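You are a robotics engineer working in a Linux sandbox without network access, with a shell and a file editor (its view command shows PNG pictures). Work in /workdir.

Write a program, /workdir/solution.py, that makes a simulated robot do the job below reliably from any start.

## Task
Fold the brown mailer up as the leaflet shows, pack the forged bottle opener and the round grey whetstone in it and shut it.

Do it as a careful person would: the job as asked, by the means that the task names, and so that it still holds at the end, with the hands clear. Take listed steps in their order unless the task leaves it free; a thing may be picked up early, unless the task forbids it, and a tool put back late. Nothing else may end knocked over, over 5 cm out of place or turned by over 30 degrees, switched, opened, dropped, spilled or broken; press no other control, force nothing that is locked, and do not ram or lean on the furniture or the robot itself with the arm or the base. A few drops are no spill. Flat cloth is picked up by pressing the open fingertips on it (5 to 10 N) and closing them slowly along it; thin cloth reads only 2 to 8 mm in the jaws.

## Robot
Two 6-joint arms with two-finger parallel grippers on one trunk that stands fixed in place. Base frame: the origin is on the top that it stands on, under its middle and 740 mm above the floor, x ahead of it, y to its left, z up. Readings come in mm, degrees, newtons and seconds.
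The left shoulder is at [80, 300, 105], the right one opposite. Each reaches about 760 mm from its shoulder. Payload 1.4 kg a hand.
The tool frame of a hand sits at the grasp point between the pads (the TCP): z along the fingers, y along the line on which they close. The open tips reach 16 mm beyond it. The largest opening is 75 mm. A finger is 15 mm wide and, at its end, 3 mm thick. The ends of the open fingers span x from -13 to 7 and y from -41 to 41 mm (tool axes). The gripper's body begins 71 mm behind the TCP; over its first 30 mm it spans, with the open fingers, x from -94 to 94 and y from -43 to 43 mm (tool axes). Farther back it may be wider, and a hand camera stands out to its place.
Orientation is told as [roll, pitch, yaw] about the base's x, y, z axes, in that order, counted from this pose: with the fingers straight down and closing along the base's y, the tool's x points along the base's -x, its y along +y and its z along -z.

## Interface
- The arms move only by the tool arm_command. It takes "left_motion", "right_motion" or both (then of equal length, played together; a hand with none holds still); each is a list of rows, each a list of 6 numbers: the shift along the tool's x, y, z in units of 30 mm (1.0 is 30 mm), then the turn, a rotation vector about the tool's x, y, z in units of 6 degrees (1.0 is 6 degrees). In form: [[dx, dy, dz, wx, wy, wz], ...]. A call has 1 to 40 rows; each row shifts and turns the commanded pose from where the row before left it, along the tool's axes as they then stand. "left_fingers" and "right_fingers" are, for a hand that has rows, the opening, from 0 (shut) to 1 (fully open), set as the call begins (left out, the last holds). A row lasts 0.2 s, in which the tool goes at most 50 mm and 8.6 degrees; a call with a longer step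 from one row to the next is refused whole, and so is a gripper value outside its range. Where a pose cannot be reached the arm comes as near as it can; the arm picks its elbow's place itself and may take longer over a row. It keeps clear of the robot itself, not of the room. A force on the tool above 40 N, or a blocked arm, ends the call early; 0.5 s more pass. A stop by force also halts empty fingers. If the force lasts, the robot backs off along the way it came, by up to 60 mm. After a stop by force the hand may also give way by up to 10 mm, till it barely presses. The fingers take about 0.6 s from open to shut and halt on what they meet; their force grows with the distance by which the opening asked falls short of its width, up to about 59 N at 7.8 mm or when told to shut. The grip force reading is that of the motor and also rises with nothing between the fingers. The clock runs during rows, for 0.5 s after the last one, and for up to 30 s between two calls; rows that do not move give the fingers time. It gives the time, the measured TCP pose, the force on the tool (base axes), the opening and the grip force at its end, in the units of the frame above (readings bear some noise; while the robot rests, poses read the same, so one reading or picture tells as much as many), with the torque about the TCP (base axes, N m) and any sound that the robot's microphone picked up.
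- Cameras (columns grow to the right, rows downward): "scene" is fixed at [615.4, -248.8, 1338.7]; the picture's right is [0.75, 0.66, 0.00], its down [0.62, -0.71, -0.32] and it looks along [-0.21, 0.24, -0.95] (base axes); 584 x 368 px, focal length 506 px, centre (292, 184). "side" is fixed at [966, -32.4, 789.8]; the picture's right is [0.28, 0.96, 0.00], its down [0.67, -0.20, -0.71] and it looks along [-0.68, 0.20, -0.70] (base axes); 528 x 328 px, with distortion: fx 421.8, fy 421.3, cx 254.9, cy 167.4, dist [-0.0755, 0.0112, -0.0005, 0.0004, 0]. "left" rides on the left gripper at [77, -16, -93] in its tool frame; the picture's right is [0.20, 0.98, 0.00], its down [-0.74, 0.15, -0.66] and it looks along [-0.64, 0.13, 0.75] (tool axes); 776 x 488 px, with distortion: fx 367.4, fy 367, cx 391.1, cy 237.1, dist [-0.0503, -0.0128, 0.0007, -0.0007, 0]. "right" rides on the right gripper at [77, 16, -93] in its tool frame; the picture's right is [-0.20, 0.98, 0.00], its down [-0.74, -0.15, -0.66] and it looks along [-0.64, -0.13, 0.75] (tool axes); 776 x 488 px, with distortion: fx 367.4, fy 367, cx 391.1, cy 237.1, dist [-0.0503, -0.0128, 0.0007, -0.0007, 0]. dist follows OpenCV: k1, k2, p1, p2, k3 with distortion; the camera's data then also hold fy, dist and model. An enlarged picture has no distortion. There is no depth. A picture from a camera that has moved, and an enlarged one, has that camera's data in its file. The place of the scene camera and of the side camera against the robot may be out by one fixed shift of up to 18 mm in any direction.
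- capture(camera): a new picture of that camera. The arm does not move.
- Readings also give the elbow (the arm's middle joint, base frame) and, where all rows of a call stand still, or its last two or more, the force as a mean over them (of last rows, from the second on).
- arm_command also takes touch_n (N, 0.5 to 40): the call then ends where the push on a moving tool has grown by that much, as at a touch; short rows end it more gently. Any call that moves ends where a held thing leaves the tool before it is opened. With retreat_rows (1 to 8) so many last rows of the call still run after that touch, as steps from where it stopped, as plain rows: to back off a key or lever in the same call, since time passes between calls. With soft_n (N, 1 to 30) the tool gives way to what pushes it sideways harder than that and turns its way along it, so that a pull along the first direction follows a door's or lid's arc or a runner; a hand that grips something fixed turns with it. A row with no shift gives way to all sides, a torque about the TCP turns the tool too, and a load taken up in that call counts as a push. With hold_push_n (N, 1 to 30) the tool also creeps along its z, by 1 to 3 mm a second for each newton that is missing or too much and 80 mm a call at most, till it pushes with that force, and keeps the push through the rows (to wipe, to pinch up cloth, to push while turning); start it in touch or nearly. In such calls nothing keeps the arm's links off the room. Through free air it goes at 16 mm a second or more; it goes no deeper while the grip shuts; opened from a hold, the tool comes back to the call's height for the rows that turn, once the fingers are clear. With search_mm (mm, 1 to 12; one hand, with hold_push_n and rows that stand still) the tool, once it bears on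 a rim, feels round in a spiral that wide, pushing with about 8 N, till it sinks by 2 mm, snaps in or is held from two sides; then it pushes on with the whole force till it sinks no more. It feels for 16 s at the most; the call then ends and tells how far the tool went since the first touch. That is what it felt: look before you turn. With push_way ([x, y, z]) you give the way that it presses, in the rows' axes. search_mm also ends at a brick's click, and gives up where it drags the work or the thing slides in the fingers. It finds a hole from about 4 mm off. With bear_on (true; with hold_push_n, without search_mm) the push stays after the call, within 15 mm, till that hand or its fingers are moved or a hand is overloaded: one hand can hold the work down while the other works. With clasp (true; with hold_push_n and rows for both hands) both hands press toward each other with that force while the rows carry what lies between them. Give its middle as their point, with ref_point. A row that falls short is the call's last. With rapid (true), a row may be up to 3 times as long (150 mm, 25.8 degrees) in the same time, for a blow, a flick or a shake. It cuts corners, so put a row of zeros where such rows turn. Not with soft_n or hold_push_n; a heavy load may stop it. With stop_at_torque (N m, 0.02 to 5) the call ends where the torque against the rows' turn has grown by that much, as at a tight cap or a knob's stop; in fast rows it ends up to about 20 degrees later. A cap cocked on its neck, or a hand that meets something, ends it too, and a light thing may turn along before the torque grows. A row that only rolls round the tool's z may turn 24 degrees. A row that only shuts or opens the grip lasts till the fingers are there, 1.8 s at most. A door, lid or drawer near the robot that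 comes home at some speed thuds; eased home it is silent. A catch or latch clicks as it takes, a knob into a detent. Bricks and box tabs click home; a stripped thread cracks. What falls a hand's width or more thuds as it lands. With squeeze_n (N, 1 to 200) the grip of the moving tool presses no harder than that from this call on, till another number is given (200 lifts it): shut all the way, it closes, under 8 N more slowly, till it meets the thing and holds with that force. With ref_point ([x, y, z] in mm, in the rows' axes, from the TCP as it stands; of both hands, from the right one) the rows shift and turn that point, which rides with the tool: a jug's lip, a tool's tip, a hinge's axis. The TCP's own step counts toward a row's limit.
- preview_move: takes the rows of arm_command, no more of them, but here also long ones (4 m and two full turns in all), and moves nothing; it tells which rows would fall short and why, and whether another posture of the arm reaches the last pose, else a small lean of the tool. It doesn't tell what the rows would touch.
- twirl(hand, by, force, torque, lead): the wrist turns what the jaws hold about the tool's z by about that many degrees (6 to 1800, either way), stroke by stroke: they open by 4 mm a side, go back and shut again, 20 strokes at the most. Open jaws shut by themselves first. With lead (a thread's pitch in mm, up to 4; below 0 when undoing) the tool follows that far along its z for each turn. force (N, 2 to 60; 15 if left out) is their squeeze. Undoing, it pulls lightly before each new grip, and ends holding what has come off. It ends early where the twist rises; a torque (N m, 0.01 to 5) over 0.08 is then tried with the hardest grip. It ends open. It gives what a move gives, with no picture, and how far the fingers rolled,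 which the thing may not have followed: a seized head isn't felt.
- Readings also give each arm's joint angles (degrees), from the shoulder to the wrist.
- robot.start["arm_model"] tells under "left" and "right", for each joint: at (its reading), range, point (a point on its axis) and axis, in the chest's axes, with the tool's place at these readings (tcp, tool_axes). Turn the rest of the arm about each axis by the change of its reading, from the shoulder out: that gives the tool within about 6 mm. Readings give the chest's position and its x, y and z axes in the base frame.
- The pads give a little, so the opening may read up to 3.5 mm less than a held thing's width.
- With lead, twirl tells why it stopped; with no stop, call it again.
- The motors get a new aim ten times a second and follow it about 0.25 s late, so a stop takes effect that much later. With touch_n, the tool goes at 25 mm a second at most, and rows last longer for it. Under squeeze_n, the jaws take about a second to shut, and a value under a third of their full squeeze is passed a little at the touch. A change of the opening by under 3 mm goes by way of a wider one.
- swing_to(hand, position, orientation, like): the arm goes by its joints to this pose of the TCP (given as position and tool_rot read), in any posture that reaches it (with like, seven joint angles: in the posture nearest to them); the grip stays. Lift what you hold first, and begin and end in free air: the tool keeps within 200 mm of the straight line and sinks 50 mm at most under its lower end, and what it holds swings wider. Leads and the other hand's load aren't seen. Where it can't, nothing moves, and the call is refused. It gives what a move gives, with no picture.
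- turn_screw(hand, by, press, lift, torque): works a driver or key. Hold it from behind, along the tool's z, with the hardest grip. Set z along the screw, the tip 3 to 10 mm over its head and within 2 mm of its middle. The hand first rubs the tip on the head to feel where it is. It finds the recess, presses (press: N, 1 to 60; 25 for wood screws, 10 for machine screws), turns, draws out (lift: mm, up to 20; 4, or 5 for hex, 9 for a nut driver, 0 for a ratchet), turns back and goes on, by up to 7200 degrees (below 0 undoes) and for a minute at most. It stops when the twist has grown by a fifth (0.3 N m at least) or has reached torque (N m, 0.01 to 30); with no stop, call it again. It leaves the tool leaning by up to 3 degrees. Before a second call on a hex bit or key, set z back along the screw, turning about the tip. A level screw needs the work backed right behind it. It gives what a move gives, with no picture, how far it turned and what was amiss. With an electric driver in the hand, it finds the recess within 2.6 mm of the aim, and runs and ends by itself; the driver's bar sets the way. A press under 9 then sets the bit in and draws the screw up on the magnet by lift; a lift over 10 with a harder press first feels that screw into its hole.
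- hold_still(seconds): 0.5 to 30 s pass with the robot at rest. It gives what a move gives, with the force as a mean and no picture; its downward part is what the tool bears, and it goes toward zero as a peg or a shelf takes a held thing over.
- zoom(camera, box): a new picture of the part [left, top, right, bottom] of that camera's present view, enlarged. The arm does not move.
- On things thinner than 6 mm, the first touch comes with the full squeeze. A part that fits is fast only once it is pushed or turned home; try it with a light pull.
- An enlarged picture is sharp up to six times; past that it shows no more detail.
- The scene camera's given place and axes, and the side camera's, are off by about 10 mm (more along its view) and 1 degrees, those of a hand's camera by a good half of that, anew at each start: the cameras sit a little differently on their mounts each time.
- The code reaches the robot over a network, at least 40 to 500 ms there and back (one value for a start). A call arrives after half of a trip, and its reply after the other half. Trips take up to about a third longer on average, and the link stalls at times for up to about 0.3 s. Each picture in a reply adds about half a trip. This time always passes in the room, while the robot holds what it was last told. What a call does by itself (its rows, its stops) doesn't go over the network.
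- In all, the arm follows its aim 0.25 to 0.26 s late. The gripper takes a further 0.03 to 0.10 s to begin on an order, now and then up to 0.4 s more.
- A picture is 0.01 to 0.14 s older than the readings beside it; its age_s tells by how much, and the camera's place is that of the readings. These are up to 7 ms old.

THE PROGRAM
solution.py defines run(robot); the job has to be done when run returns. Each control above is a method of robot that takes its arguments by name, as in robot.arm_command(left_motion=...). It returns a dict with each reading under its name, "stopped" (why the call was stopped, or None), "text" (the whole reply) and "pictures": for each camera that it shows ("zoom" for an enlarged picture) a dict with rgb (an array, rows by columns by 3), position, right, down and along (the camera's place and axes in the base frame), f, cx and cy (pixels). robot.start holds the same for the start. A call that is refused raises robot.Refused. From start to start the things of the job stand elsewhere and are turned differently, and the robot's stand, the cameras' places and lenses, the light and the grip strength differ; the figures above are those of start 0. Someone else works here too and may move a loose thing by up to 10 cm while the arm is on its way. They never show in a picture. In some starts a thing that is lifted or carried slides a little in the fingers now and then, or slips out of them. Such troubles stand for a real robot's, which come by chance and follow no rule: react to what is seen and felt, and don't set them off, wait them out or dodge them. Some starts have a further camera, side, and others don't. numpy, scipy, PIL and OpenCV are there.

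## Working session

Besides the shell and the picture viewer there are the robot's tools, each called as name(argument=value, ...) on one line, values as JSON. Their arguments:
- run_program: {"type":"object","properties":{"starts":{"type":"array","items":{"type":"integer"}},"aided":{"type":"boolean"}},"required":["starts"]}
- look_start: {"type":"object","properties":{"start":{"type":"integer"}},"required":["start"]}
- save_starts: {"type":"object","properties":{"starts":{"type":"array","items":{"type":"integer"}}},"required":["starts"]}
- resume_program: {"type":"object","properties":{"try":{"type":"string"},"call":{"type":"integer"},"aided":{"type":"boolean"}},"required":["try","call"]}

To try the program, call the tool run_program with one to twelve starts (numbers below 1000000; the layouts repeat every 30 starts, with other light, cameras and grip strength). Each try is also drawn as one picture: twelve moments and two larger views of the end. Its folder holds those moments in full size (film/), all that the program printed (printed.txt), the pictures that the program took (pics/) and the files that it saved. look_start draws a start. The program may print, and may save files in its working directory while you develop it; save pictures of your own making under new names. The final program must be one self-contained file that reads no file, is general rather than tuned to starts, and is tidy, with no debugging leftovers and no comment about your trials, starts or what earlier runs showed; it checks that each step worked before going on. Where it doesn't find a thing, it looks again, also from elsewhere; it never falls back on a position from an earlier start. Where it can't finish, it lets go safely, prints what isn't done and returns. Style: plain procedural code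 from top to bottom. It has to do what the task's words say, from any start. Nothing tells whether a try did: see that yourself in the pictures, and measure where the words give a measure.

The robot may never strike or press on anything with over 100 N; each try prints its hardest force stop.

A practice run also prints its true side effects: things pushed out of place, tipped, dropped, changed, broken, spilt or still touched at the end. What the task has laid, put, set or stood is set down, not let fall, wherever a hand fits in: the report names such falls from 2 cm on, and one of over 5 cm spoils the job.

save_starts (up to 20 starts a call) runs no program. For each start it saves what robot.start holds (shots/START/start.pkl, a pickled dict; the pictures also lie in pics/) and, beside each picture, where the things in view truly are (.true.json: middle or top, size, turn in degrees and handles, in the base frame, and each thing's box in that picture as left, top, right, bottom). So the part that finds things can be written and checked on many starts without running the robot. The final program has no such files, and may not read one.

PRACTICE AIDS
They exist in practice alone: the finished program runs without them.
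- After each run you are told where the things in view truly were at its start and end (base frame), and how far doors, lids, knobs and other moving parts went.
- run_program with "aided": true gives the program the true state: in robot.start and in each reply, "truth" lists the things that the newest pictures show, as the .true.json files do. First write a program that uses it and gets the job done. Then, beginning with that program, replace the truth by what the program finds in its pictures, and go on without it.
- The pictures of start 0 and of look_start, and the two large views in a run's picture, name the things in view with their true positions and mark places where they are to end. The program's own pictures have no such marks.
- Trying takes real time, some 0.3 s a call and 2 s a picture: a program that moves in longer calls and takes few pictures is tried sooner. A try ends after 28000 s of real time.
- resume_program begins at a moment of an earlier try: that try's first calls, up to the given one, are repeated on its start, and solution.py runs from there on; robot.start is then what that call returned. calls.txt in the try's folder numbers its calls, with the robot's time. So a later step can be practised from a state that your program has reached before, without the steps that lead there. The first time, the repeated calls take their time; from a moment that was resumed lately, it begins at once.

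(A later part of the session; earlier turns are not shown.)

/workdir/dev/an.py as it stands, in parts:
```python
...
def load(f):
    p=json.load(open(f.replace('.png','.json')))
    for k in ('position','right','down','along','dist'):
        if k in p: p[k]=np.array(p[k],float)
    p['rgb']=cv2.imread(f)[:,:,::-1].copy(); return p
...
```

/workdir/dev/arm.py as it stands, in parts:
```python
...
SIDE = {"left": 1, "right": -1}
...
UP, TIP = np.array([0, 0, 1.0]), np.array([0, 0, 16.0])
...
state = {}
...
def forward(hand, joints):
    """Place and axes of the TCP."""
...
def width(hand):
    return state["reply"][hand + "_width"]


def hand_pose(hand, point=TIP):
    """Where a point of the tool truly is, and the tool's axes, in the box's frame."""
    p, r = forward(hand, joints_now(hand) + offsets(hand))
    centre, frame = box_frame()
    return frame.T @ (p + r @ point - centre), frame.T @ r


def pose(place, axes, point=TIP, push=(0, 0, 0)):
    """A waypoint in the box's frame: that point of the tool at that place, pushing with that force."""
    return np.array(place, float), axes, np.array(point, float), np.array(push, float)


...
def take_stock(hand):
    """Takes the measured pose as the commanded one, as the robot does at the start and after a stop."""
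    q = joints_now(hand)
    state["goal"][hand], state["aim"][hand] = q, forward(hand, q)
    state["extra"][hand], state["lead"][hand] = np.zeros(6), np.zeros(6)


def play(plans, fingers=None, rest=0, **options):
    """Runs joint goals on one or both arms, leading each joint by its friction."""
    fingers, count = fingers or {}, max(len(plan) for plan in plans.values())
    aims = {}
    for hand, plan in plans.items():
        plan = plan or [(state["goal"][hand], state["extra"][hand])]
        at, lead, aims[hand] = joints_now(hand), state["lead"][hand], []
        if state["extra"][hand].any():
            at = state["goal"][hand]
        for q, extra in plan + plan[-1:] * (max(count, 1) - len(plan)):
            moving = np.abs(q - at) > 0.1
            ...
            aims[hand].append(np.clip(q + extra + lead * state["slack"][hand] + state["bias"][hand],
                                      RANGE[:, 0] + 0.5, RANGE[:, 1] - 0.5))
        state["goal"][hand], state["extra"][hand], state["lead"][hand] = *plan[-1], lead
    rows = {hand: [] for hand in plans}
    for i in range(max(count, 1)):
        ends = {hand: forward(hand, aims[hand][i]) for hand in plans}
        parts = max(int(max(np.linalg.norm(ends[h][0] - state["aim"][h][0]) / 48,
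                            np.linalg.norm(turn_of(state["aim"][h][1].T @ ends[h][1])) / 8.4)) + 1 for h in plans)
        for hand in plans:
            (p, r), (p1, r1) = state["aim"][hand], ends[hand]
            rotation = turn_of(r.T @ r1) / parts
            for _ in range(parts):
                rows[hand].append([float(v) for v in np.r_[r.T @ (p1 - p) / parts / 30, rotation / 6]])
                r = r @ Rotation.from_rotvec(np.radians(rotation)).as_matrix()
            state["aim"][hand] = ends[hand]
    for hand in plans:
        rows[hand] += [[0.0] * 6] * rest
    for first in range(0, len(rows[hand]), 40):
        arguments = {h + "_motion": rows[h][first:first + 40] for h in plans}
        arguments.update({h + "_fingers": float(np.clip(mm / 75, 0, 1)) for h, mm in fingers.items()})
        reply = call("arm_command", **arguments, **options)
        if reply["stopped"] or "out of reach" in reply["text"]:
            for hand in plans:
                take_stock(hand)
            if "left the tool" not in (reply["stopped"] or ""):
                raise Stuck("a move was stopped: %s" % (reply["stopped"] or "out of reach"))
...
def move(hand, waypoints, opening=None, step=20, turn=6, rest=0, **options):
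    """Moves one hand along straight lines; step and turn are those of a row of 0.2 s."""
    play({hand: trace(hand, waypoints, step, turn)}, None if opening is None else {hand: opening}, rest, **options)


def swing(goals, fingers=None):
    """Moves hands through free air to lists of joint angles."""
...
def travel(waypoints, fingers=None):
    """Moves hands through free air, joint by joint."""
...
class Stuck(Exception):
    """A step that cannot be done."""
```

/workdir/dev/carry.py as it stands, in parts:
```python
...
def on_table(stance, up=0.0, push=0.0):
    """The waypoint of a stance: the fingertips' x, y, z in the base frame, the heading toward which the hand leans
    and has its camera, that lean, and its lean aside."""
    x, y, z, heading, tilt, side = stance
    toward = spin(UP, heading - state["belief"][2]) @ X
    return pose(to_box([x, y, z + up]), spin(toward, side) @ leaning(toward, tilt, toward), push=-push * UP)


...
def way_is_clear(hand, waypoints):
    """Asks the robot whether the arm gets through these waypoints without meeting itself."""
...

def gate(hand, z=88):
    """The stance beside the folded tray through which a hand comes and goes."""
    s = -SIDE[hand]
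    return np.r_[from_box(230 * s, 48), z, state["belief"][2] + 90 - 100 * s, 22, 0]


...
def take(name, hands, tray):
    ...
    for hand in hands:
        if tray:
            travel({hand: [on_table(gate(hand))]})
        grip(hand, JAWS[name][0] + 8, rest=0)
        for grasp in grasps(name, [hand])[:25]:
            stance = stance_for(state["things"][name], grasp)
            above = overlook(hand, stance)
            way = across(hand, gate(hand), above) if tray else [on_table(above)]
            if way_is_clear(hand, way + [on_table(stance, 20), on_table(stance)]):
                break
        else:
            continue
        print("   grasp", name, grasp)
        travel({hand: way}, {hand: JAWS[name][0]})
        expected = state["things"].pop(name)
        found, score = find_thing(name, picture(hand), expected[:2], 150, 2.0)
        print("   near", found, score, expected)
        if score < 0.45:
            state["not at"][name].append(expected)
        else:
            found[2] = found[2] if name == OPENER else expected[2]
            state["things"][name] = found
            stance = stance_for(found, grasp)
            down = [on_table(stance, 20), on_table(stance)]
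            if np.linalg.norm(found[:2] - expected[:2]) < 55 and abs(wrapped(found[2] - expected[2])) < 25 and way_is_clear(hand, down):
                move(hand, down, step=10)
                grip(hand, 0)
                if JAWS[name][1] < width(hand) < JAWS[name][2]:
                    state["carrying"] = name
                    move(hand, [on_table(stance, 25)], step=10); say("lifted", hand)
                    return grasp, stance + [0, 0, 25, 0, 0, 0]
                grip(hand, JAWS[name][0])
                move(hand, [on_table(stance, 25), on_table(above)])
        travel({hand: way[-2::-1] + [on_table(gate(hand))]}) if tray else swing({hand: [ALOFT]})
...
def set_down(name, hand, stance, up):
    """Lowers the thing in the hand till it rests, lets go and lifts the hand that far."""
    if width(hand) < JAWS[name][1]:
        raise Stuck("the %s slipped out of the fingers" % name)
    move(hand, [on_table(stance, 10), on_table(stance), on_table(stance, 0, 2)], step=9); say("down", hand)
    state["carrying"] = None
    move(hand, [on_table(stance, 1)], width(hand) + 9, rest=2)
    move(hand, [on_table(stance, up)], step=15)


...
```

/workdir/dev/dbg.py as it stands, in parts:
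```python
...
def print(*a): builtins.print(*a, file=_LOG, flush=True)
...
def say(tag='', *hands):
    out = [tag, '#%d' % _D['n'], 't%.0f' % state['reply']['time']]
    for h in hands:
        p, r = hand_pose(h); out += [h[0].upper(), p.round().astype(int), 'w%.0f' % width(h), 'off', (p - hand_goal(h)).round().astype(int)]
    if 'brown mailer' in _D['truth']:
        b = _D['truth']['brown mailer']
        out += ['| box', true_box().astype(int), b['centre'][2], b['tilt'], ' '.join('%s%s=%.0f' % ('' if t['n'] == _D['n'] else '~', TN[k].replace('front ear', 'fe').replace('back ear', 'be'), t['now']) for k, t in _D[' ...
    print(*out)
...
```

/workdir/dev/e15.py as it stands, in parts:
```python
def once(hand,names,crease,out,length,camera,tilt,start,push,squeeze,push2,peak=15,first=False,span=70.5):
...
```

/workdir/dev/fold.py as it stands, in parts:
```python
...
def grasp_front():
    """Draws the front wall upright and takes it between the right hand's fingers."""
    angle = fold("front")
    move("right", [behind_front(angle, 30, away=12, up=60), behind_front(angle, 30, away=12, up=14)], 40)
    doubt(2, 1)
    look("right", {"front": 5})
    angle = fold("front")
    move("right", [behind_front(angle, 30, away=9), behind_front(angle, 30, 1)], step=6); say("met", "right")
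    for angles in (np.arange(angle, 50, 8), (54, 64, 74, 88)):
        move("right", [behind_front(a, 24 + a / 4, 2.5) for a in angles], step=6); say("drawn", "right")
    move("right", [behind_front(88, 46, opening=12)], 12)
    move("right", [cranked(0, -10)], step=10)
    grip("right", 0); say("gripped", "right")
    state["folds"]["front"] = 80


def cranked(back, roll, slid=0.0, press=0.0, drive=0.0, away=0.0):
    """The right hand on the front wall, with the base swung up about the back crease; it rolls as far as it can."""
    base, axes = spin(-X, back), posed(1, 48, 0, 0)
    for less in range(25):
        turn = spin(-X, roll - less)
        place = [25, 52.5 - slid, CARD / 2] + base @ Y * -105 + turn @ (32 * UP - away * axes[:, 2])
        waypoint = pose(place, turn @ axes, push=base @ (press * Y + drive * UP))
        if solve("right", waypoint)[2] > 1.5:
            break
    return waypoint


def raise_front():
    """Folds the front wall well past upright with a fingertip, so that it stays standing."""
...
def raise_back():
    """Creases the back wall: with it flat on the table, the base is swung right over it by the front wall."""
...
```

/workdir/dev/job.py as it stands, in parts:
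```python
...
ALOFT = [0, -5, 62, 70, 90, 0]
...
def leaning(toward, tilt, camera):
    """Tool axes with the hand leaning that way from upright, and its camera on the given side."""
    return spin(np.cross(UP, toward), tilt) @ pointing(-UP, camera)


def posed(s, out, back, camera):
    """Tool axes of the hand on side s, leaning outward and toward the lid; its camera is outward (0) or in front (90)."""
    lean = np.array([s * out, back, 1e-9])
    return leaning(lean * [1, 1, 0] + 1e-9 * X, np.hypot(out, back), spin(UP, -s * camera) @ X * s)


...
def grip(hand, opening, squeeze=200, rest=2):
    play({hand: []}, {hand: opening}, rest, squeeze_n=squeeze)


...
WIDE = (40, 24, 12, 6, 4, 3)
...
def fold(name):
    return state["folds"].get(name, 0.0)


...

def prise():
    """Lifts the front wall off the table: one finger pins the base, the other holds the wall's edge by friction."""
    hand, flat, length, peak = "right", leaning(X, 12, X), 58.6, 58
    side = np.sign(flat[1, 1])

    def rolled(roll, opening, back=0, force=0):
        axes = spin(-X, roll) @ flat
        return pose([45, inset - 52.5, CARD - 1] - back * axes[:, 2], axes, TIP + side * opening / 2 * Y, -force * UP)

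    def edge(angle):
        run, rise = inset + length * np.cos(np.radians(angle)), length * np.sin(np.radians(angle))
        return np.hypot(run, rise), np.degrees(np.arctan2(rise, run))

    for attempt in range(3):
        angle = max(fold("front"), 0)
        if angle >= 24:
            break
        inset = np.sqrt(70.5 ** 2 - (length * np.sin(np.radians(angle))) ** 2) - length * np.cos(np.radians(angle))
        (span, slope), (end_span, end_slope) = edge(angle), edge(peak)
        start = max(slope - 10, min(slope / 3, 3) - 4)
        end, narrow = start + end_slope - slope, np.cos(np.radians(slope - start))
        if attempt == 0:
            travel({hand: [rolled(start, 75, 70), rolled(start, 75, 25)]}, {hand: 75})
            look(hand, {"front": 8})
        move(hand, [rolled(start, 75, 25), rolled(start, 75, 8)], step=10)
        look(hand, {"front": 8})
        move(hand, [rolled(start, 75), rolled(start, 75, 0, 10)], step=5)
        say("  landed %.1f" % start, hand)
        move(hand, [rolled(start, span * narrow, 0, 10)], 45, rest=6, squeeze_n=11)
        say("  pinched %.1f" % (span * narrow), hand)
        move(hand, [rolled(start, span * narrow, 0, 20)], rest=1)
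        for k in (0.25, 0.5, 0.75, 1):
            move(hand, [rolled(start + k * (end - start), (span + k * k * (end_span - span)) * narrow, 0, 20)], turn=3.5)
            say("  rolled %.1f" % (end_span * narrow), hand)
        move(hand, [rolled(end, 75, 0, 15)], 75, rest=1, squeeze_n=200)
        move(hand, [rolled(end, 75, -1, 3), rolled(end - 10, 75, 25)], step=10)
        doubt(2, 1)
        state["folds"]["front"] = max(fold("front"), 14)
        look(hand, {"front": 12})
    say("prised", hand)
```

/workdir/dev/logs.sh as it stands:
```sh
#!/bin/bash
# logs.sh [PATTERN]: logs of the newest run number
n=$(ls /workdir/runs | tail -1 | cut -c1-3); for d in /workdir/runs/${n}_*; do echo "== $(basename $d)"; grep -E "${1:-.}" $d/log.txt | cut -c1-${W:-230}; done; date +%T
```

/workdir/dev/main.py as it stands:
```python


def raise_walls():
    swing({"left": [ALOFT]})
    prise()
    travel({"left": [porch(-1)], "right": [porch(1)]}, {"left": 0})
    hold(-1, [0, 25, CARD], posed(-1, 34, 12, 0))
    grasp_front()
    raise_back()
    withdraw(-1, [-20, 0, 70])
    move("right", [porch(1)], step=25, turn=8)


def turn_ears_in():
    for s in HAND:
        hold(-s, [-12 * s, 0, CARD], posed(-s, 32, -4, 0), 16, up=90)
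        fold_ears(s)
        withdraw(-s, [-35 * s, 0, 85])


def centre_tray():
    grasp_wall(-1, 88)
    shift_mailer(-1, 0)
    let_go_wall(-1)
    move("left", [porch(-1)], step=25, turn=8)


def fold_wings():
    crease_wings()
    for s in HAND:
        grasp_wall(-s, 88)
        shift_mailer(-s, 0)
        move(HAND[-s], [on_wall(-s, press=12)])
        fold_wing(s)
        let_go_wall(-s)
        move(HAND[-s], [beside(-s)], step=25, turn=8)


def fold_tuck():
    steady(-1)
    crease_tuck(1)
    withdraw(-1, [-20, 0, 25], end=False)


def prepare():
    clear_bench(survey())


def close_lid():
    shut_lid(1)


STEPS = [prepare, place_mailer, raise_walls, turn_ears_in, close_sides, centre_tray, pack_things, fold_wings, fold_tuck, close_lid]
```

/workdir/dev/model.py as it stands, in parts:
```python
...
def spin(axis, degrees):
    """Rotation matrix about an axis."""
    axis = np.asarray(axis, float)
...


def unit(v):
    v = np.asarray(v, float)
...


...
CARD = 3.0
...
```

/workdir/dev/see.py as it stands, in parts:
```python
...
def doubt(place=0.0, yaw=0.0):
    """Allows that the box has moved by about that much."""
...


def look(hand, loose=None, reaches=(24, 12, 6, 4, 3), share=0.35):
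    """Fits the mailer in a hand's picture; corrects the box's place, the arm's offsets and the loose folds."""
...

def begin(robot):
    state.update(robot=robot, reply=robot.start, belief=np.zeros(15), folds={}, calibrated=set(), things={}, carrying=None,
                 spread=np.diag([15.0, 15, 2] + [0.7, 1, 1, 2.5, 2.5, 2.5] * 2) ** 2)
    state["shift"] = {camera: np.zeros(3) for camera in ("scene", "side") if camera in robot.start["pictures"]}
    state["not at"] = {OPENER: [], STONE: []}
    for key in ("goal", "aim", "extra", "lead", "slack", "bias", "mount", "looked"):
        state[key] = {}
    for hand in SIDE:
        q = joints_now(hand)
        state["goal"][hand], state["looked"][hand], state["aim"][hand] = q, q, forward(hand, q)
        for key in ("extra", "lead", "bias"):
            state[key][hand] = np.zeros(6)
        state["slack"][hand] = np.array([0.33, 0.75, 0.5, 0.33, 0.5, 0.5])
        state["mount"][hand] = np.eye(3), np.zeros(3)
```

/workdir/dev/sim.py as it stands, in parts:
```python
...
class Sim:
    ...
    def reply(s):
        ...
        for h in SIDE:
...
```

```bash
cd /workdir; for s in 26 9 16 18; do echo == $s; grep -E "^  (landed|pinched|rolled)" runs/058_start$s/log.txt | sed -E 's/ t[0-9]+ R//; s/\| box \[([^]]*)\] ([0-9.]+) ([0-9]+)/|\1 \3/; s/ (top|outer|inner|fe|be|wing|~[a-z]+).?=[-0-9]+//g; s/ +/ /g' | head -12 | awk 'NR%6==1||NR%6==2||NR%6==3||NR%6==0' | cut -c1-100; done; python3 - <<'E'
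import pickle,numpy as np
for s in (0,3,16,18,22,26):
    L=pickle.load(open(f'/workdir/runs/058_start{s}/log.pkl','rb'))
    o=[]
    for h in('left','right'):
        F=sorted([(round(np.linalg.norm(l[2][h+'_contact_force'])),l[0]) for l in L if h+'_contact_force' in l[2] and l[1]=='arm_command'])[::-1]; o+=[h,F[:4]]
    print(s,*o)
L=pickle.load(open('/workdir/runs/058_start18/log.pkl','rb'))
for l in L[-10:]: print(l[0],l[1],l[2].get('left_contact_force'),l[2].get('left_position'))
E
```

```text
== 26
 landed -4.0 #74 [ 48 -81 1] w75 off [ 3 -3 2] |233 4 -91 0 
 pinched 70.3 #75 [ 48 -81 1] w65 off [ 3 -5 2] |231 4 -91 0 
 rolled 65.5 #77 [ 48 -81 7] w63 off [ 3 -6 0] |231 4 -91 0 front=13
 rolled 65.5 #80 [ 51 -72 20] w55 off [ 6 -8 -5] |232 4 -91 0 front=49
 landed 6.4 #86 [ 48 -79 7] w75 off [ 3 -1 1] |237 5 -90 0 front=20
 pinched 69.4 #87 [ 49 -79 7] w57 off [ 4 -4 1] |236 5 -90 0 front=21
 rolled 65.1 #89 [ 49 -80 10] w56 off [ 4 -6 -1] |236 5 -90 0 front=28
 rolled 65.1 #92 [ 51 -72 19] w54 off [ 6 -7 -3] |236 5 -90 0 front=53
== 9
 landed -4.0 #88 [ 46 -81 3] w74 off [ 1 -3 3] |230 -4 -91 0
 pinched 70.3 #89 [ 47 -83 2] w60 off [ 2 -8 2] |229 -4 -91 0
 rolled 65.5 #91 [ 47 -80 5] w47 off [ 2 -5 -2] |228 -4 -91 0 
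 rolled 65.5 #94 [ 50 -70 15] w44 off [ 5 -6 -10] |228 -4 -91 0 
 landed -3.9 #100 [ 52 -82 2] w74 off [ 7 -4 3] |232 -4 -91 0 
 pinched 70.3 #101 [ 52 -83 1] w61 off [ 7 -7 2] |230 -4 -91 0 
 rolled 65.5 #103 [ 52 -79 5] w45 off [ 7 -3 -2] |229 -4 -91 0 
 rolled 65.5 #106 [ 53 -68 16] w44 off [ 8 -4 -9] |229 -4 -91 0 
== 16
 landed -4.0 #117 [ 47 -81 -3] w74 off [ 2 -3 -3] |226 -1 -88 0 
 pinched 70.3 #118 [ 46 -82 -3] w61 off [ 1 -7 -2] |224 -1 -89 0 
 rolled 65.5 #120 [ 48 -77 0] w45 off [ 3 -2 -7] |223 -1 -89 0 
 rolled 65.5 #123 [ 49 -67 8] w45 off [ 4 -4 -17] |223 -1 -89 0 
 landed -3.9 #129 [ 53 -77 -2] w74 off [ 8 1 -1] |224 -1 -89 0 
 pinched 70.3 #130 [ 53 -82 -3] w60 off [ 8 -6 -3] |224 -1 -89 0 
 rolled 65.5 #132 [ 54 -81 2] w59 off [ 9 -5 -5] |224 -1 -89 0 front=12
 rolled 65.5 #135 [ 54 -69 10] w45 off [ 9 -6 -15] |223 -1 -89 0 front=5
== 18
 landed -4.0 #81 [ 47 -80 2] w74 off [ 2 -2 3] |232 5 -93 0 
 pinched 70.3 #82 [ 47 -81 1] w65 off [ 2 -5 2] |231 6 -93 0 
 rolled 65.5 #84 [ 48 -80 6] w64 off [ 3 -4 -1] |231 6 -93 0 front=12
 rolled 65.5 #87 [ 49 -65 15] w45 off [ 4 -1 -10] |231 6 -94 0 front=2
 landed -3.4 #93 [ 51 -81 2] w74 off [ 6 -3 2] |232 6 -93 0 front=2
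 pinched 70.2 #94 [ 51 -81 1] w64 off [ 6 -5 1] |231 6 -94 0 front=2
 rolled 65.4 #96 [ 52 -81 6] w61 off [ 7 -6 -1] |231 6 -94 0 front=14
 rolled 65.4 #99 [ 53 -66 15] w43 off [ 8 -2 -10] |232 6 -94 0 front=11
0 left [(23, 160), (23, 152), (23, 143), (23, 124)] right [(22, 167), (22, 93), (22, 81), (21, 175)]
3 left [(24, 133), (24, 131), (24, 130), (24, 129)] right [(23, 90), (22, 176), (22, 114), (21, 184)]
16 left [(23, 161), (23, 160), (23, 159), (22, 162)] right [(21, 143), (21, 131), (21, 119), (18, 144)]
18 left [(24, 119), (23, 124), (23, 123), (23, 122)] right [(23, 95), (22, 107), (22, 83), (21, 109)]
22 left [(24, 116), (23, 120), (23, 119), (23, 117)] right [(23, 81), (22, 167), (22, 165), (22, 164)]
26 left [(24, 119), (24, 112), (23, 117), (23, 116)] right [(24, 76), (23, 88), (22, 168), (22, 163)]
117 capture None None
118 arm_command [-1.3, 0.1, 22.4] [264.9, 19.4, 17.1]
119 arm_command [0.0, 0.4, 23.5] [264.6, 19.4, 16.9]
120 capture None None
121 arm_command [0.5, 0.8, 22.3] [264.6, 19.4, 16.9]
122 arm_command [-0.4, 2.2, 22.7] [264.5, 19.3, 16.9]
123 arm_command [0.2, 1.3, 23.0] [264.5, 19.3, 16.9]
124 arm_command [0.2, 0.1, 22.9] [264.5, 19.2, 16.9]
125 arm_command [0.1, -0.6, 22.3] [264.5, 19.2, 16.9]
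126 arm_command [-0.6, -0.8, 0.6] [259.6, 17.3, 20.9]
```

```bash
cd /workdir/dev; python3 - <<'E'
def sub(f,a,b):
    s=open(f).read(); assert a in s,(f,a); open(f,'w').write(s.replace(a,b,1))
sub('main.py','''    raise_back()
''','''    raise_back()
    raise_front()
''')
s=open('job.py').read(); i=s.index('def prise')
s=s[:i]+'''def prise():
    """Lifts the front wall off the table: one finger pins the base, the other holds the wall's edge by friction."""
    hand, flat, length, peak = "right", leaning(X, 12, X), 58.6, 58
    side, inset, level, skew = np.sign(flat[1, 1]), 12.0, CARD, 0.0

    def rolled(roll, opening, back=0, force=0):
        axes = spin(-X, roll + skew) @ flat
        return pose([45, inset - 52.5, level - 1] - back * axes[:, 2], axes, TIP + side * opening / 2 * Y, -force * UP)

    def edge(angle):
        run, rise = inset + length * np.cos(np.radians(angle)), length * np.sin(np.radians(angle))
        return np.hypot(run, rise), np.degrees(np.arctan2(rise, run))

    def touched(roll, finger):
        move(hand, [rolled(roll, 75, 3), rolled(roll, 75), rolled(roll, 75, 0, 10)], step=5, turn=3, rest=1)
        return hand_pose(hand, TIP + finger * side * 38.5 * Y)[0][2]

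    travel({hand: [rolled(-2, 75, 70), rolled(-2, 75, 25)]}, {hand: 75})
    see(hand, {"front": 8})
    for attempt in range(6):
        angle = max(fold("front"), 0)
        if angle >= 19:
            say("prised", hand)
            return
        inset = np.sqrt(70.5 ** 2 - (length * np.sin(np.radians(angle))) ** 2) - length * np.cos(np.radians(angle))
        (span, slope), (end_span, end_slope) = edge(angle), edge(peak)
        start = max(slope - 10, slope / 3 - 2.3 - 0.6 * (attempt % 2))
        end, narrow = start + end_slope - slope, np.cos(np.radians(slope - start))
        move(hand, [rolled(start, 75, 25), rolled(start, 75, 8)], step=10)
        see(hand, {"front": 8})
        if angle < 3:
            table, card = touched(-8, -1), touched(4, 1)
            level, skew = card, np.degrees((table - card + CARD) / 77)
            print("   touched", round(table, 1), round(card, 1), round(skew, 1))
            move(hand, [rolled(start, 75, 4)])
        move(hand, [rolled(start, 75), rolled(start, 75, 0, 13)], step=5)
        say("  landed %.1f" % start, hand)
        move(hand, [rolled(start, span * narrow, 0, 13)], 45, rest=4, squeeze_n=11)
        say("  pinched %.1f" % (span * narrow), hand)
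        move(hand, [rolled(start, span * narrow, 0, 21)] + [
            rolled(start + k * (end - start), (span + k * k * (end_span - span)) * narrow, 0, 21) for k in (0.25, 0.5, 0.75, 1)], turn=3.5, rest=5)
        say("  rolled %.1f" % (end_span * narrow), hand)
        move(hand, [rolled(end, 75, 0, 15)], 75, rest=1, squeeze_n=200)
        move(hand, [rolled(end, 75, -1, 3), rolled(end - 10, 75, 25)], step=10)
        doubt(2, 1)
        state["folds"]["front"] = max(fold("front"), 14)
        see(hand, {"front": 12})
    if fold("front") < 15:
        raise Stuck("the front wall would not come off the table")
'''
open('job.py','w').write(s)
sub('see.py','''def begin(robot):''','''def see(hand, loose=None):
    """Looks; where the mailer isn't as expected, looks again with more doubt."""
    fit = look(hand, loose)
    if fit is None:
        doubt(15, 5)
        fit = look(hand, {name: 2 * spread for name, spread in (loose or {}).items()}, WIDE)
    if fit is None:
        raise Stuck("the mailer does not look as it should")
    return fit


def begin(robot):''')
sub('fold.py','''    base, axes = spin(-X, back), posed(1, 48, 0, 0)
    for less in range(25):
        turn = spin(-X, roll - less)
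''','''    axes = posed(1, 48, 0, 0)
    for short, less in product(range(0, 20, 2), range(25)):
        base, turn = spin(-X, back - short), spin(-X, roll - less)
''')
sub('fold.py','''    grip("right", 0); say("gripped", "right")
''','''    grip("right", 0); say("gripped", "right")
    if width("right") < 1:
        raise Stuck("the front wall is not between the fingers")
''')
sub('arm.py','''def play(plans, fingers=None, rest=0, **options):
    """Runs joint goals on one or both arms, leading each joint by its friction."""
''','''def play(plans, fingers=None, rest=0, retries=1, **options):
    """Runs joint goals on one or both arms, leading each joint by its friction. After a jolt it goes on once."""
''')
sub('arm.py','''            for hand in plans:
                take_stock(hand)
            if "left the tool" not in (reply["stopped"] or ""):
                raise Stuck("a move was stopped: %s" % (reply["stopped"] or "out of reach"))
            if state["carrying"]:
                raise Stuck("the %s slipped out of the fingers" % state["carrying"])
            done = min(min(range(len(plan)), key=lambda i: np.abs(plan[i][0] - state["goal"][hand]).max(), default=0)
                       for hand, plan in plans.items())
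            return play({hand: plan[done:] for hand, plan in plans.items()}, fingers, rest, **options)
''','''            why = reply["stopped"] or "out of reach"
            left_go, jolted = "left the tool" in why, "passed its limit" in why
            plans = {hand: plans.get(hand) or [(state["goal"][hand], state["extra"][hand])] for hand in (SIDE if jolted else plans)}
            for hand in plans:
                take_stock(hand)
            if left_go and state["carrying"]:
                raise Slipped("the %s slipped out of the fingers" % state["carrying"])
            if not left_go and not (jolted and retries):
                raise Stuck("a move was stopped: " + why[:90])
            done = max(min(range(len(plan)), key=lambda i: np.abs(plan[i][0] - state["goal"][hand]).max()) for hand, plan in plans.items())
            return play({hand: plan[min(done, len(plan) - 1):] for hand, plan in plans.items()}, fingers, rest, retries - jolted, **options)
''')
sub('arm.py','''    """A step that cannot be done."""
''','''    """A step that cannot be done."""


class Slipped(Stuck):
    """A carried thing is no longer in the hand."""
''')
sub('carry.py','''        raise Stuck("the %s slipped''','''        raise Slipped("the %s slipped''')
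E
cat > e32.py <<'E'
def trial():
    swing({"left": [ALOFT]}); prise()
E
cd ..; python3 dev/build.py e32 58:s2; grep -n "stopped in row" runs/058_start18/log.txt | head -1 | cut -c1-400; grep -B3 -A3 REMARK runs/058_start14/log.txt | cut -c1-200 | head -5; grep -E "File" runs/058_start14/log.txt | tail -3
```

```text
058_start0 call 73 capture
058_start16 call 111 capture
058_start18 call 75 capture
058_start22 call 73 capture
058_start26 call 68 capture
058_start3 call 82 capture
058_start9 call 82 capture
69:   REMARK 126 ['stops so far: 1, the hardest at 40 N', 'stopped in row 3 (left hand): the force on the tool passed its limit at 40 N (the readings are from after the stop); the commanded pose is now the measured one']
   search whetstone (array([652., 280.,   0.]), np.float32(0.8646095))
   grasp bottle opener ('left', 8, 0, 25, 20)
   near [ 64. -50.  45.] 0.73453075 [ 72. -44.  45.]
   REMARK 43 ["left hand out of reach, approached as far as the arm can: row 3 (row 3: the arm would meet the robot's body; short by 3.0 mm and 1.0 degrees)"]
ark
  File "solution.py", line 1437, in take
  File "solution.py", line 472, in move
  File "solution.py", line 462, in play
```

resume_program(try="058_start9", call=82, aided=true)

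```text
start 9: the program ran to its end; ended at 169 s after 30 calls; force stops 0; side effects: none; picture: runs/059_start9/film.png
truly, at the start (base frame, mm): brown mailer middle [398.0, 142.0, 2.0], turned 10.0 degrees; forged bottle opener middle [176.0, -64.0, 9.0], turned 61.0 degrees; brown mailer inside top [398.0, 145.0, 3.0], turned 10.0 degrees; round grey whetstone middle [644.0, 386.0, 9.0], turned -168.0 degrees; leaflet middle [269.0, 511.0, 133.0], turned 42.0 degrees; brown mailer tuck flap middle [359.0, 377.0, 2.0], turned to -0.0 degrees (shut 90.0, open 0.0); brown mailer left lid wing middle [264.0, 284.0, 2.0], turned to 0.0 degrees (shut 90.0, open 0.0); brown mailer lid middle [371.0, 302.0, 2.0], turned to -0.0 degrees (shut 90.0, open 0.0); brown mailer left front ear middle [295.0, 42.0, 2.0], turned to -0.0 degrees (shut 90.0, open 0.0); brown mailer front wall middle [412.0, 61.0, 2.0], turned to 0.0 degrees (shut 90.0, open 0.0); brown mailer left back ear middle [269.0, 201.0, 2.0], turned to 0.0 degrees (shut 90.0, open 0.0); brown mailer right front ear middle [528.0, 82.0, 2.0], turned to -0.0 degrees (shut 90.0, open 0.0); brown mailer back wall middle [385.0, 223.0, 2.0], turned to -0.0 degrees (shut 90.0, open 0.0); brown mailer right lid wing middle [478.0, 320.0, 2.0], turned to 0.0 degrees (shut 90.0, open 0.0)
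truly, at the end (base frame, mm): brown mailer middle [237.0, -2.0, 2.0], turned -91.0 degrees; forged bottle opener middle [523.0, 444.0, 9.0], turned -161.0 degrees; brown mailer inside top [241.0, -2.0, 3.0], turned -91.0 degrees; round grey whetstone middle [644.0, 386.0, 9.0], turned -168.0 degrees; brown mailer front wall middle [157.0, -1.0, 13.0], turned to 23.2 degrees (shut 90.0, open 0.0); brown mailer right front ear middle [157.0, -119.0, 13.0], turned to 0.3 degrees (shut 90.0, open 0.0); brown mailer right outer wall middle [235.0, -130.0, 2.0], turned to 0.1 degrees (shut 90.0, open 0.0); brown mailer right wall top middle [235.0, -163.0, 2.0], turned to 0.8 degrees (shut 90.0, open 0.0); brown mailer back wall middle [319.0, -3.0, 2.0], turned to -0.0 degrees (shut 90.0, open 0.0); brown mailer right back ear middle [316.0, -121.0, 2.0], turned to 0.3 degrees (shut 90.0, open 0.0); brown mailer right inner wall middle [235.0, -195.0, 2.0], turned to -0.0 degrees (shut 90.0, open 0.0); brown mailer left front ear middle [159.0, 117.0, 13.0], turned to 0.3 degrees (shut 90.0, open 0.0); brown mailer left outer wall middle [238.0, 126.0, 2.0], turned to 0.2 degrees (shut 90.0, open 0.0); brown mailer left back ear middle [318.0, 115.0, 2.0], turned to 0.2 degrees (shut 90.0, open 0.0); brown mailer lid middle [399.0, -4.0, 2.0], turned to -0.0 degrees (shut 90.0, open 0.0); brown mailer right lid wing middle [398.0, -112.0, 2.0], turned to 0.4 degrees (shut 90.0, open 0.0)
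truly, parts that move: brown mailer tuck flap turns from 90 (shut) to 0 (open) degrees: -0 at the start, -0 to 0.4 on the way, 0.4 at the end; brown mailer left lid wing turns from 90 (shut) to 0 (open) degrees: 0 at the start, 0 to 0.4 on the way, 0.4 at the end; brown mailer lid turns from 90 (shut) to 0 (open) degrees: -0 at the start, -0.1 to -0 on the way, -0 at the end; brown mailer left front ear turns from 90 (shut) to 0 (open) degrees: -0 at the start, -0 to 0.4 on the way, 0.3 at the end; brown mailer front wall turns from 90 (shut) to 0 (open) degrees: 0 at the start, 0 to 52.2 on the way, 23.2 at the end; brown mailer left back ear turns from 90 (shut) to 0 (open) degrees: 0 at the start, -0.1 to 0.4 on the way, 0.2 at the end; brown mailer right front ear turns from 90 (shut) to 0 (open) degrees: -0 at the start, -0 to 0.3 on the way, 0.3 at the end; brown mailer back wall turns from 90 (shut) to 0 (open) degrees: -0 at the start, -0 to 0.1 on the way, -0 at the end
```

```bash
cd /workdir; dev/logs.sh "touched|landed|pinched|rolled|prised|Stuck|front=" | sed -E 's/ chg \[[^]]*\]//; s/ dq \[[^]]*\]//; s/ (top|outer|inner|fe|be|wing|~[a-z]+).?=[-0-9]+//g; s/ +/ /g' | cut -c1-110
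```

```text
== 059_start9
 look right 85 good 706 0.87 box [222.5 -0.8 -90.7] front=0(1)
 look right 87 good 622 0.84 box [222.4 -0.9 -90.7] front=-0(1)
 touched 0.7 1.9 1.3
 landed -2.3 #91 t130 R [ 48 -80 2] w75 off [ 3 -2 1] | box [230 -4 -91] 2.0 0
 pinched 70.4 #92 t132 R [ 48 -76 1] w70 off [ 3 -1 1] | box [230 -4 -91] 2.0 0 
 rolled 65.6 #93 t137 R [ 51 -55 15] w44 off [ 6 7 -10] | box [229 -3 -91] 2.0 0 front=3
 look right 96 good 442 0.85 box [220.8 -2.4 -90.5] front=3(1)
 look right 98 good 576 0.81 box [219.7 -2.9 -90.8] front=3(1)
 landed -2.0 #99 t145 R [ 51 -80 1] w75 off [ 6 -2 1] | box [229 -3 -91] 2.0 0 front=3
 pinched 70.3 #100 t147 R [ 51 -78 1] w67 off [ 6 -2 1] | box [229 -3 -91] 2.0 0 front=4
 rolled 65.5 #101 t152 R [ 53 -66 16] w44 off [ 8 -3 -9] | box [230 -3 -91] 2.0 0 front=9
 look right 104 good 432 0.84 box [220.5 -3.4 -90.1] front=10(1)
 look right 106 good 574 0.82 box [220.8 -2.9 -90.1] front=9(1)
 landed 0.4 #107 t160 R [ 50 -81 3] w75 off [ 5 -3 1] | box [234 -3 -91] 2.0 0 front=9
 pinched 69.9 #108 t162 R [ 50 -79 3] w65 off [ 5 -3 1] | box [233 -3 -91] 2.0 0 front=10
 rolled 65.2 #109 t166 R [ 52 -72 21] w55 off [ 7 -7 -2] | box [233 -3 -91] 2.0 0 front=52
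 look right 112 good 370 0.70 box [221.1 -3. -89.6] front=23(1)
prised #112 t169 R [ 52 -60 44] w75 off [2 0 2] | box [237 -2 -91] 2.0 0 front=23
00:29:30
```

```bash
cd /workdir/dev; python3 - <<'E'
def sub(f,a,b):
    s=open(f).read(); assert a in s,(f,a); open(f,'w').write(s.replace(a,b,1))
sub('job.py','max(slope - 10, slope / 3 - 2.3 - 0.6 * (attempt % 2))','max(slope - 10, -2.5 - 0.5 * (attempt % 2))')
sub('job.py','45, rest=4, squeeze_n=11)','45, rest=7, squeeze_n=11)')
sub('job.py','''        move(hand, [rolled(start, span * narrow, 0, 21)] + [
            rolled(start + k * (end - start), (span + k * k * (end_span - span)) * narrow, 0, 21) for k in (0.25, 0.5, 0.75, 1)], turn=3.5, rest=5)
''','''        move(hand, [rolled(start, span * narrow, 0, 22)], 45, rest=1, squeeze_n=15)
        say("  pinched %.1f" % (span * narrow), hand)
        move(hand, [rolled(start + k * (end - start), (span + k * k * (end_span - span)) * narrow, 0, 22) for k in (0.25, 0.5, 0.75, 1)], turn=2.5, rest=5)
''')
E
cd ..; python3 dev/build.py e32 58:s2 >/dev/null; cat > dev/lp.sh <<'E'
#!/bin/bash
# lp.sh RUNPREFIX PATTERN [WIDTH]
for d in /workdir/runs/$1*; do echo "== $(basename $d)"; grep -E "$2" $d/log.txt | sed -E 's/ chg \[[^]]*\]//; s/ dq \[[^]]*\]//; s/ ~[a-z]+[-+]?=[-0-9]+//g; s/ [a-z]+[-+]?=-?[0-3]( |$)/ /g; s/ [a-z]+[-+]?=-?[0-3]( |$)/ /g; s/ t[0-9]+ / /; s/np.float..//g; s/ 2.0 0//; s/ +/ /g; s/\[ /[/g' | cut -c1-${3:-120}; done; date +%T
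E
chmod +x dev/lp.sh
```

```text
(no output)
```

resume_program(try="058_start9", call=82, aided=true)

```text
start 9: the program ran to its end; ended at 161 s after 24 calls; force stops 0; side effects: none; picture: runs/060_start9/film.png
truly, at the start (base frame, mm): brown mailer middle [398.0, 142.0, 2.0], turned 10.0 degrees; forged bottle opener middle [176.0, -64.0, 9.0], turned 61.0 degrees; brown mailer inside top [398.0, 145.0, 3.0], turned 10.0 degrees; round grey whetstone middle [644.0, 386.0, 9.0], turned -168.0 degrees; leaflet middle [269.0, 511.0, 133.0], turned 42.0 degrees; brown mailer tuck flap middle [359.0, 377.0, 2.0], turned to -0.0 degrees (shut 90.0, open 0.0); brown mailer left lid wing middle [264.0, 284.0, 2.0], turned to 0.0 degrees (shut 90.0, open 0.0); brown mailer lid middle [371.0, 302.0, 2.0], turned to -0.0 degrees (shut 90.0, open 0.0); brown mailer left front ear middle [295.0, 42.0, 2.0], turned to -0.0 degrees (shut 90.0, open 0.0); brown mailer front wall middle [412.0, 61.0, 2.0], turned to 0.0 degrees (shut 90.0, open 0.0); brown mailer left back ear middle [269.0, 201.0, 2.0], turned to 0.0 degrees (shut 90.0, open 0.0); brown mailer right front ear middle [528.0, 82.0, 2.0], turned to -0.0 degrees (shut 90.0, open 0.0); brown mailer back wall middle [385.0, 223.0, 2.0], turned to -0.0 degrees (shut 90.0, open 0.0); brown mailer right lid wing middle [478.0, 320.0, 2.0], turned to 0.0 degrees (shut 90.0, open 0.0)
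truly, at the end (base frame, mm): brown mailer middle [237.0, -3.0, 2.0], turned -90.0 degrees; forged bottle opener middle [523.0, 444.0, 9.0], turned -161.0 degrees; brown mailer inside top [241.0, -3.0, 3.0], turned -90.0 degrees; round grey whetstone middle [644.0, 386.0, 9.0], turned -168.0 degrees; brown mailer front wall middle [157.0, -3.0, 13.0], turned to 23.4 degrees (shut 90.0, open 0.0); brown mailer right front ear middle [158.0, -121.0, 13.0], turned to 0.5 degrees (shut 90.0, open 0.0); brown mailer right outer wall middle [236.0, -131.0, 2.0], turned to 0.2 degrees (shut 90.0, open 0.0); brown mailer right wall top middle [236.0, -164.0, 2.0], turned to 0.8 degrees (shut 90.0, open 0.0); brown mailer back wall middle [319.0, -4.0, 2.0], turned to -0.0 degrees (shut 90.0, open 0.0); brown mailer right inner wall middle [236.0, -196.0, 2.0], turned to -0.0 degrees (shut 90.0, open 0.0); brown mailer right back ear middle [317.0, -122.0, 2.0], turned to 0.3 degrees (shut 90.0, open 0.0); brown mailer left front ear middle [159.0, 115.0, 13.0], turned to 0.3 degrees (shut 90.0, open 0.0); brown mailer left outer wall middle [237.0, 125.0, 2.0], turned to 0.0 degrees (shut 90.0, open 0.0); brown mailer left back ear middle [318.0, 114.0, 2.0], turned to 0.1 degrees (shut 90.0, open 0.0); brown mailer left wall top middle [237.0, 158.0, 2.0], turned to 0.6 degrees (shut 90.0, open 0.0); brown mailer lid middle [399.0, -4.0, 2.0], turned to -0.0 degrees (shut 90.0, open 0.0)
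truly, parts that move: brown mailer tuck flap turns from 90 (shut) to 0 (open) degrees: -0 at the start, -0 to 0.4 on the way, 0.4 at the end; brown mailer left lid wing turns from 90 (shut) to 0 (open) degrees: 0 at the start, 0 to 0.4 on the way, 0.4 at the end; brown mailer lid turns from 90 (shut) to 0 (open) degrees: -0 at the start, -0.1 to -0 on the way, -0 at the end; brown mailer left front ear turns from 90 (shut) to 0 (open) degrees: -0 at the start, -0 to 0.4 on the way, 0.3 at the end; brown mailer front wall turns from 90 (shut) to 0 (open) degrees: 0 at the start, 0 to 52.7 on the way, 23.4 at the end; brown mailer left back ear turns from 90 (shut) to 0 (open) degrees: 0 at the start, 0 to 0.1 on the way, 0.1 at the end; brown mailer right front ear turns from 90 (shut) to 0 (open) degrees: -0 at the start, -0 to 0.5 on the way, 0.5 at the end; brown mailer back wall turns from 90 (shut) to 0 (open) degrees: -0 at the start, -0.1 to -0 on the way, -0 at the end
```

```bash
cd /workdir; dev/lp.sh 060 "touched|landed|pinched|rolled|prised|Stuck"; sed -n '/^def take/,/^def set_down/p' dev/carry.py | grep -n "move(" ; sed -n 1437p runs/058_start14/solution.py 2>/dev/null
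```

```text
== 060_start9
 touched 0.4 1.4 1.5
 landed -2.5 #91 R [46 -79 1] w75 off [1 -1 2] | box [230 -4 -91] 
 pinched 70.4 #92 R [46 -76 1] w70 off [1 0 1] | box [230 -4 -91] 
 pinched 70.4 #93 R [47 -78 1] w70 off [2 -2 1] | box [230 -4 -91] 
 rolled 65.6 #94 R [49 -65 15] w44 off [4 -3 -10] | box [231 -4 -91] front=10
 landed -2.1 #100 R [48 -81 2] w75 off [3 -3 2] | box [235 -4 -90] front=10
 pinched 69.4 #101 R [48 -78 2] w67 off [3 -2 2] | box [234 -3 -90] front=10
 pinched 69.4 #102 R [49 -79 -1] w67 off [4 -4 -1] | box [234 -3 -90] front=10
 rolled 64.8 #103 R [50 -72 20] w54 off [5 -7 -2] | box [234 -4 -90] front=53
prised #106 R [49 -63 41] w75 off [0 -2 0] | box [237 -3 -90] front=23
00:31:17
28:                move(hand, down, step=10)
32:                    move(hand, [on_table(stance, 25)], step=10); say("lifted", hand)
35:                move(hand, [on_table(stance, 25), on_table(above)])
                move(hand, down, step=10)
```

```bash
cd /workdir/dev; python3 - <<'E'
def sub(f,a,b):
    s=open(f).read(); assert a in s,(f,a); open(f,'w').write(s.replace(a,b,1))
sub('carry.py','''            if way_is_clear(hand, way + [on_table(stance, 20), on_table(stance)]):
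''','''            if way_is_clear(hand, way + descent(stance, 6)):
''')
sub('carry.py','''            down = [on_table(stance, 20), on_table(stance)]
''','')
sub('carry.py','''way_is_clear(hand, down):
                move(hand, down, step=10)''','''way_is_clear(hand, descent(stance, 4)):
                move(hand, descent(stance), step=10)''')
sub('carry.py','''def gate(hand''','''def descent(stance, margin=0):
    """The way down to a stance, or one that is that much nearer to the robot's post."""
    stance = np.r_[stance[:2] + margin * unit([10, 0] - stance[:2]), stance[2:]]
    return [on_table(stance, 20), on_table(stance)]


def gate(hand''')
sub('arm.py','''            left_go, jolted =''','''            nearly = all(np.linalg.norm(reply[hand + "_position"] - forward(hand, state["goal"][hand])[0]) < 7 for hand in plans)
            if not reply["stopped"] and nearly:
                for hand in plans:
                    take_stock(hand)
                return
            left_go, jolted =''')
E
cd ..; python3 dev/build.py e30; grep -h -A4 "out of reach" runs/0[0-4]*/log.txt | grep -m3 -i "commanded" | cut -c1-300; python3 - <<'E'
import pickle
L=pickle.load(open('/workdir/runs/058_start14/log.pkl','rb')); print([l for l in L[-1][2]['text'].split('\n') if 'reach' in l], L[-1][2]['stopped'])
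E
```

```text
<run_path>.Stuck: a move was stopped: stopped in row 3 (right hand): the force on the tool passed its limit at 40 N (the readings are from after the stop); the commanded pose is now the measured one
<run_path>.Stuck: a move was stopped: stopped in row 3 (right hand): the force on the tool passed its limit at 40 N (the readings are from after the stop); the commanded pose is now the measured one
<run_path>.Stuck: a move was stopped: stopped in row 4 (right hand): the force on the tool passed its limit at 40 N (the readings are from after the stop); the commanded pose is now the measured one
["left hand out of reach, approached as far as the arm can: row 3 (row 3: the arm would meet the robot's body; short by 3.0 mm and 1.0 degrees)"] None
```

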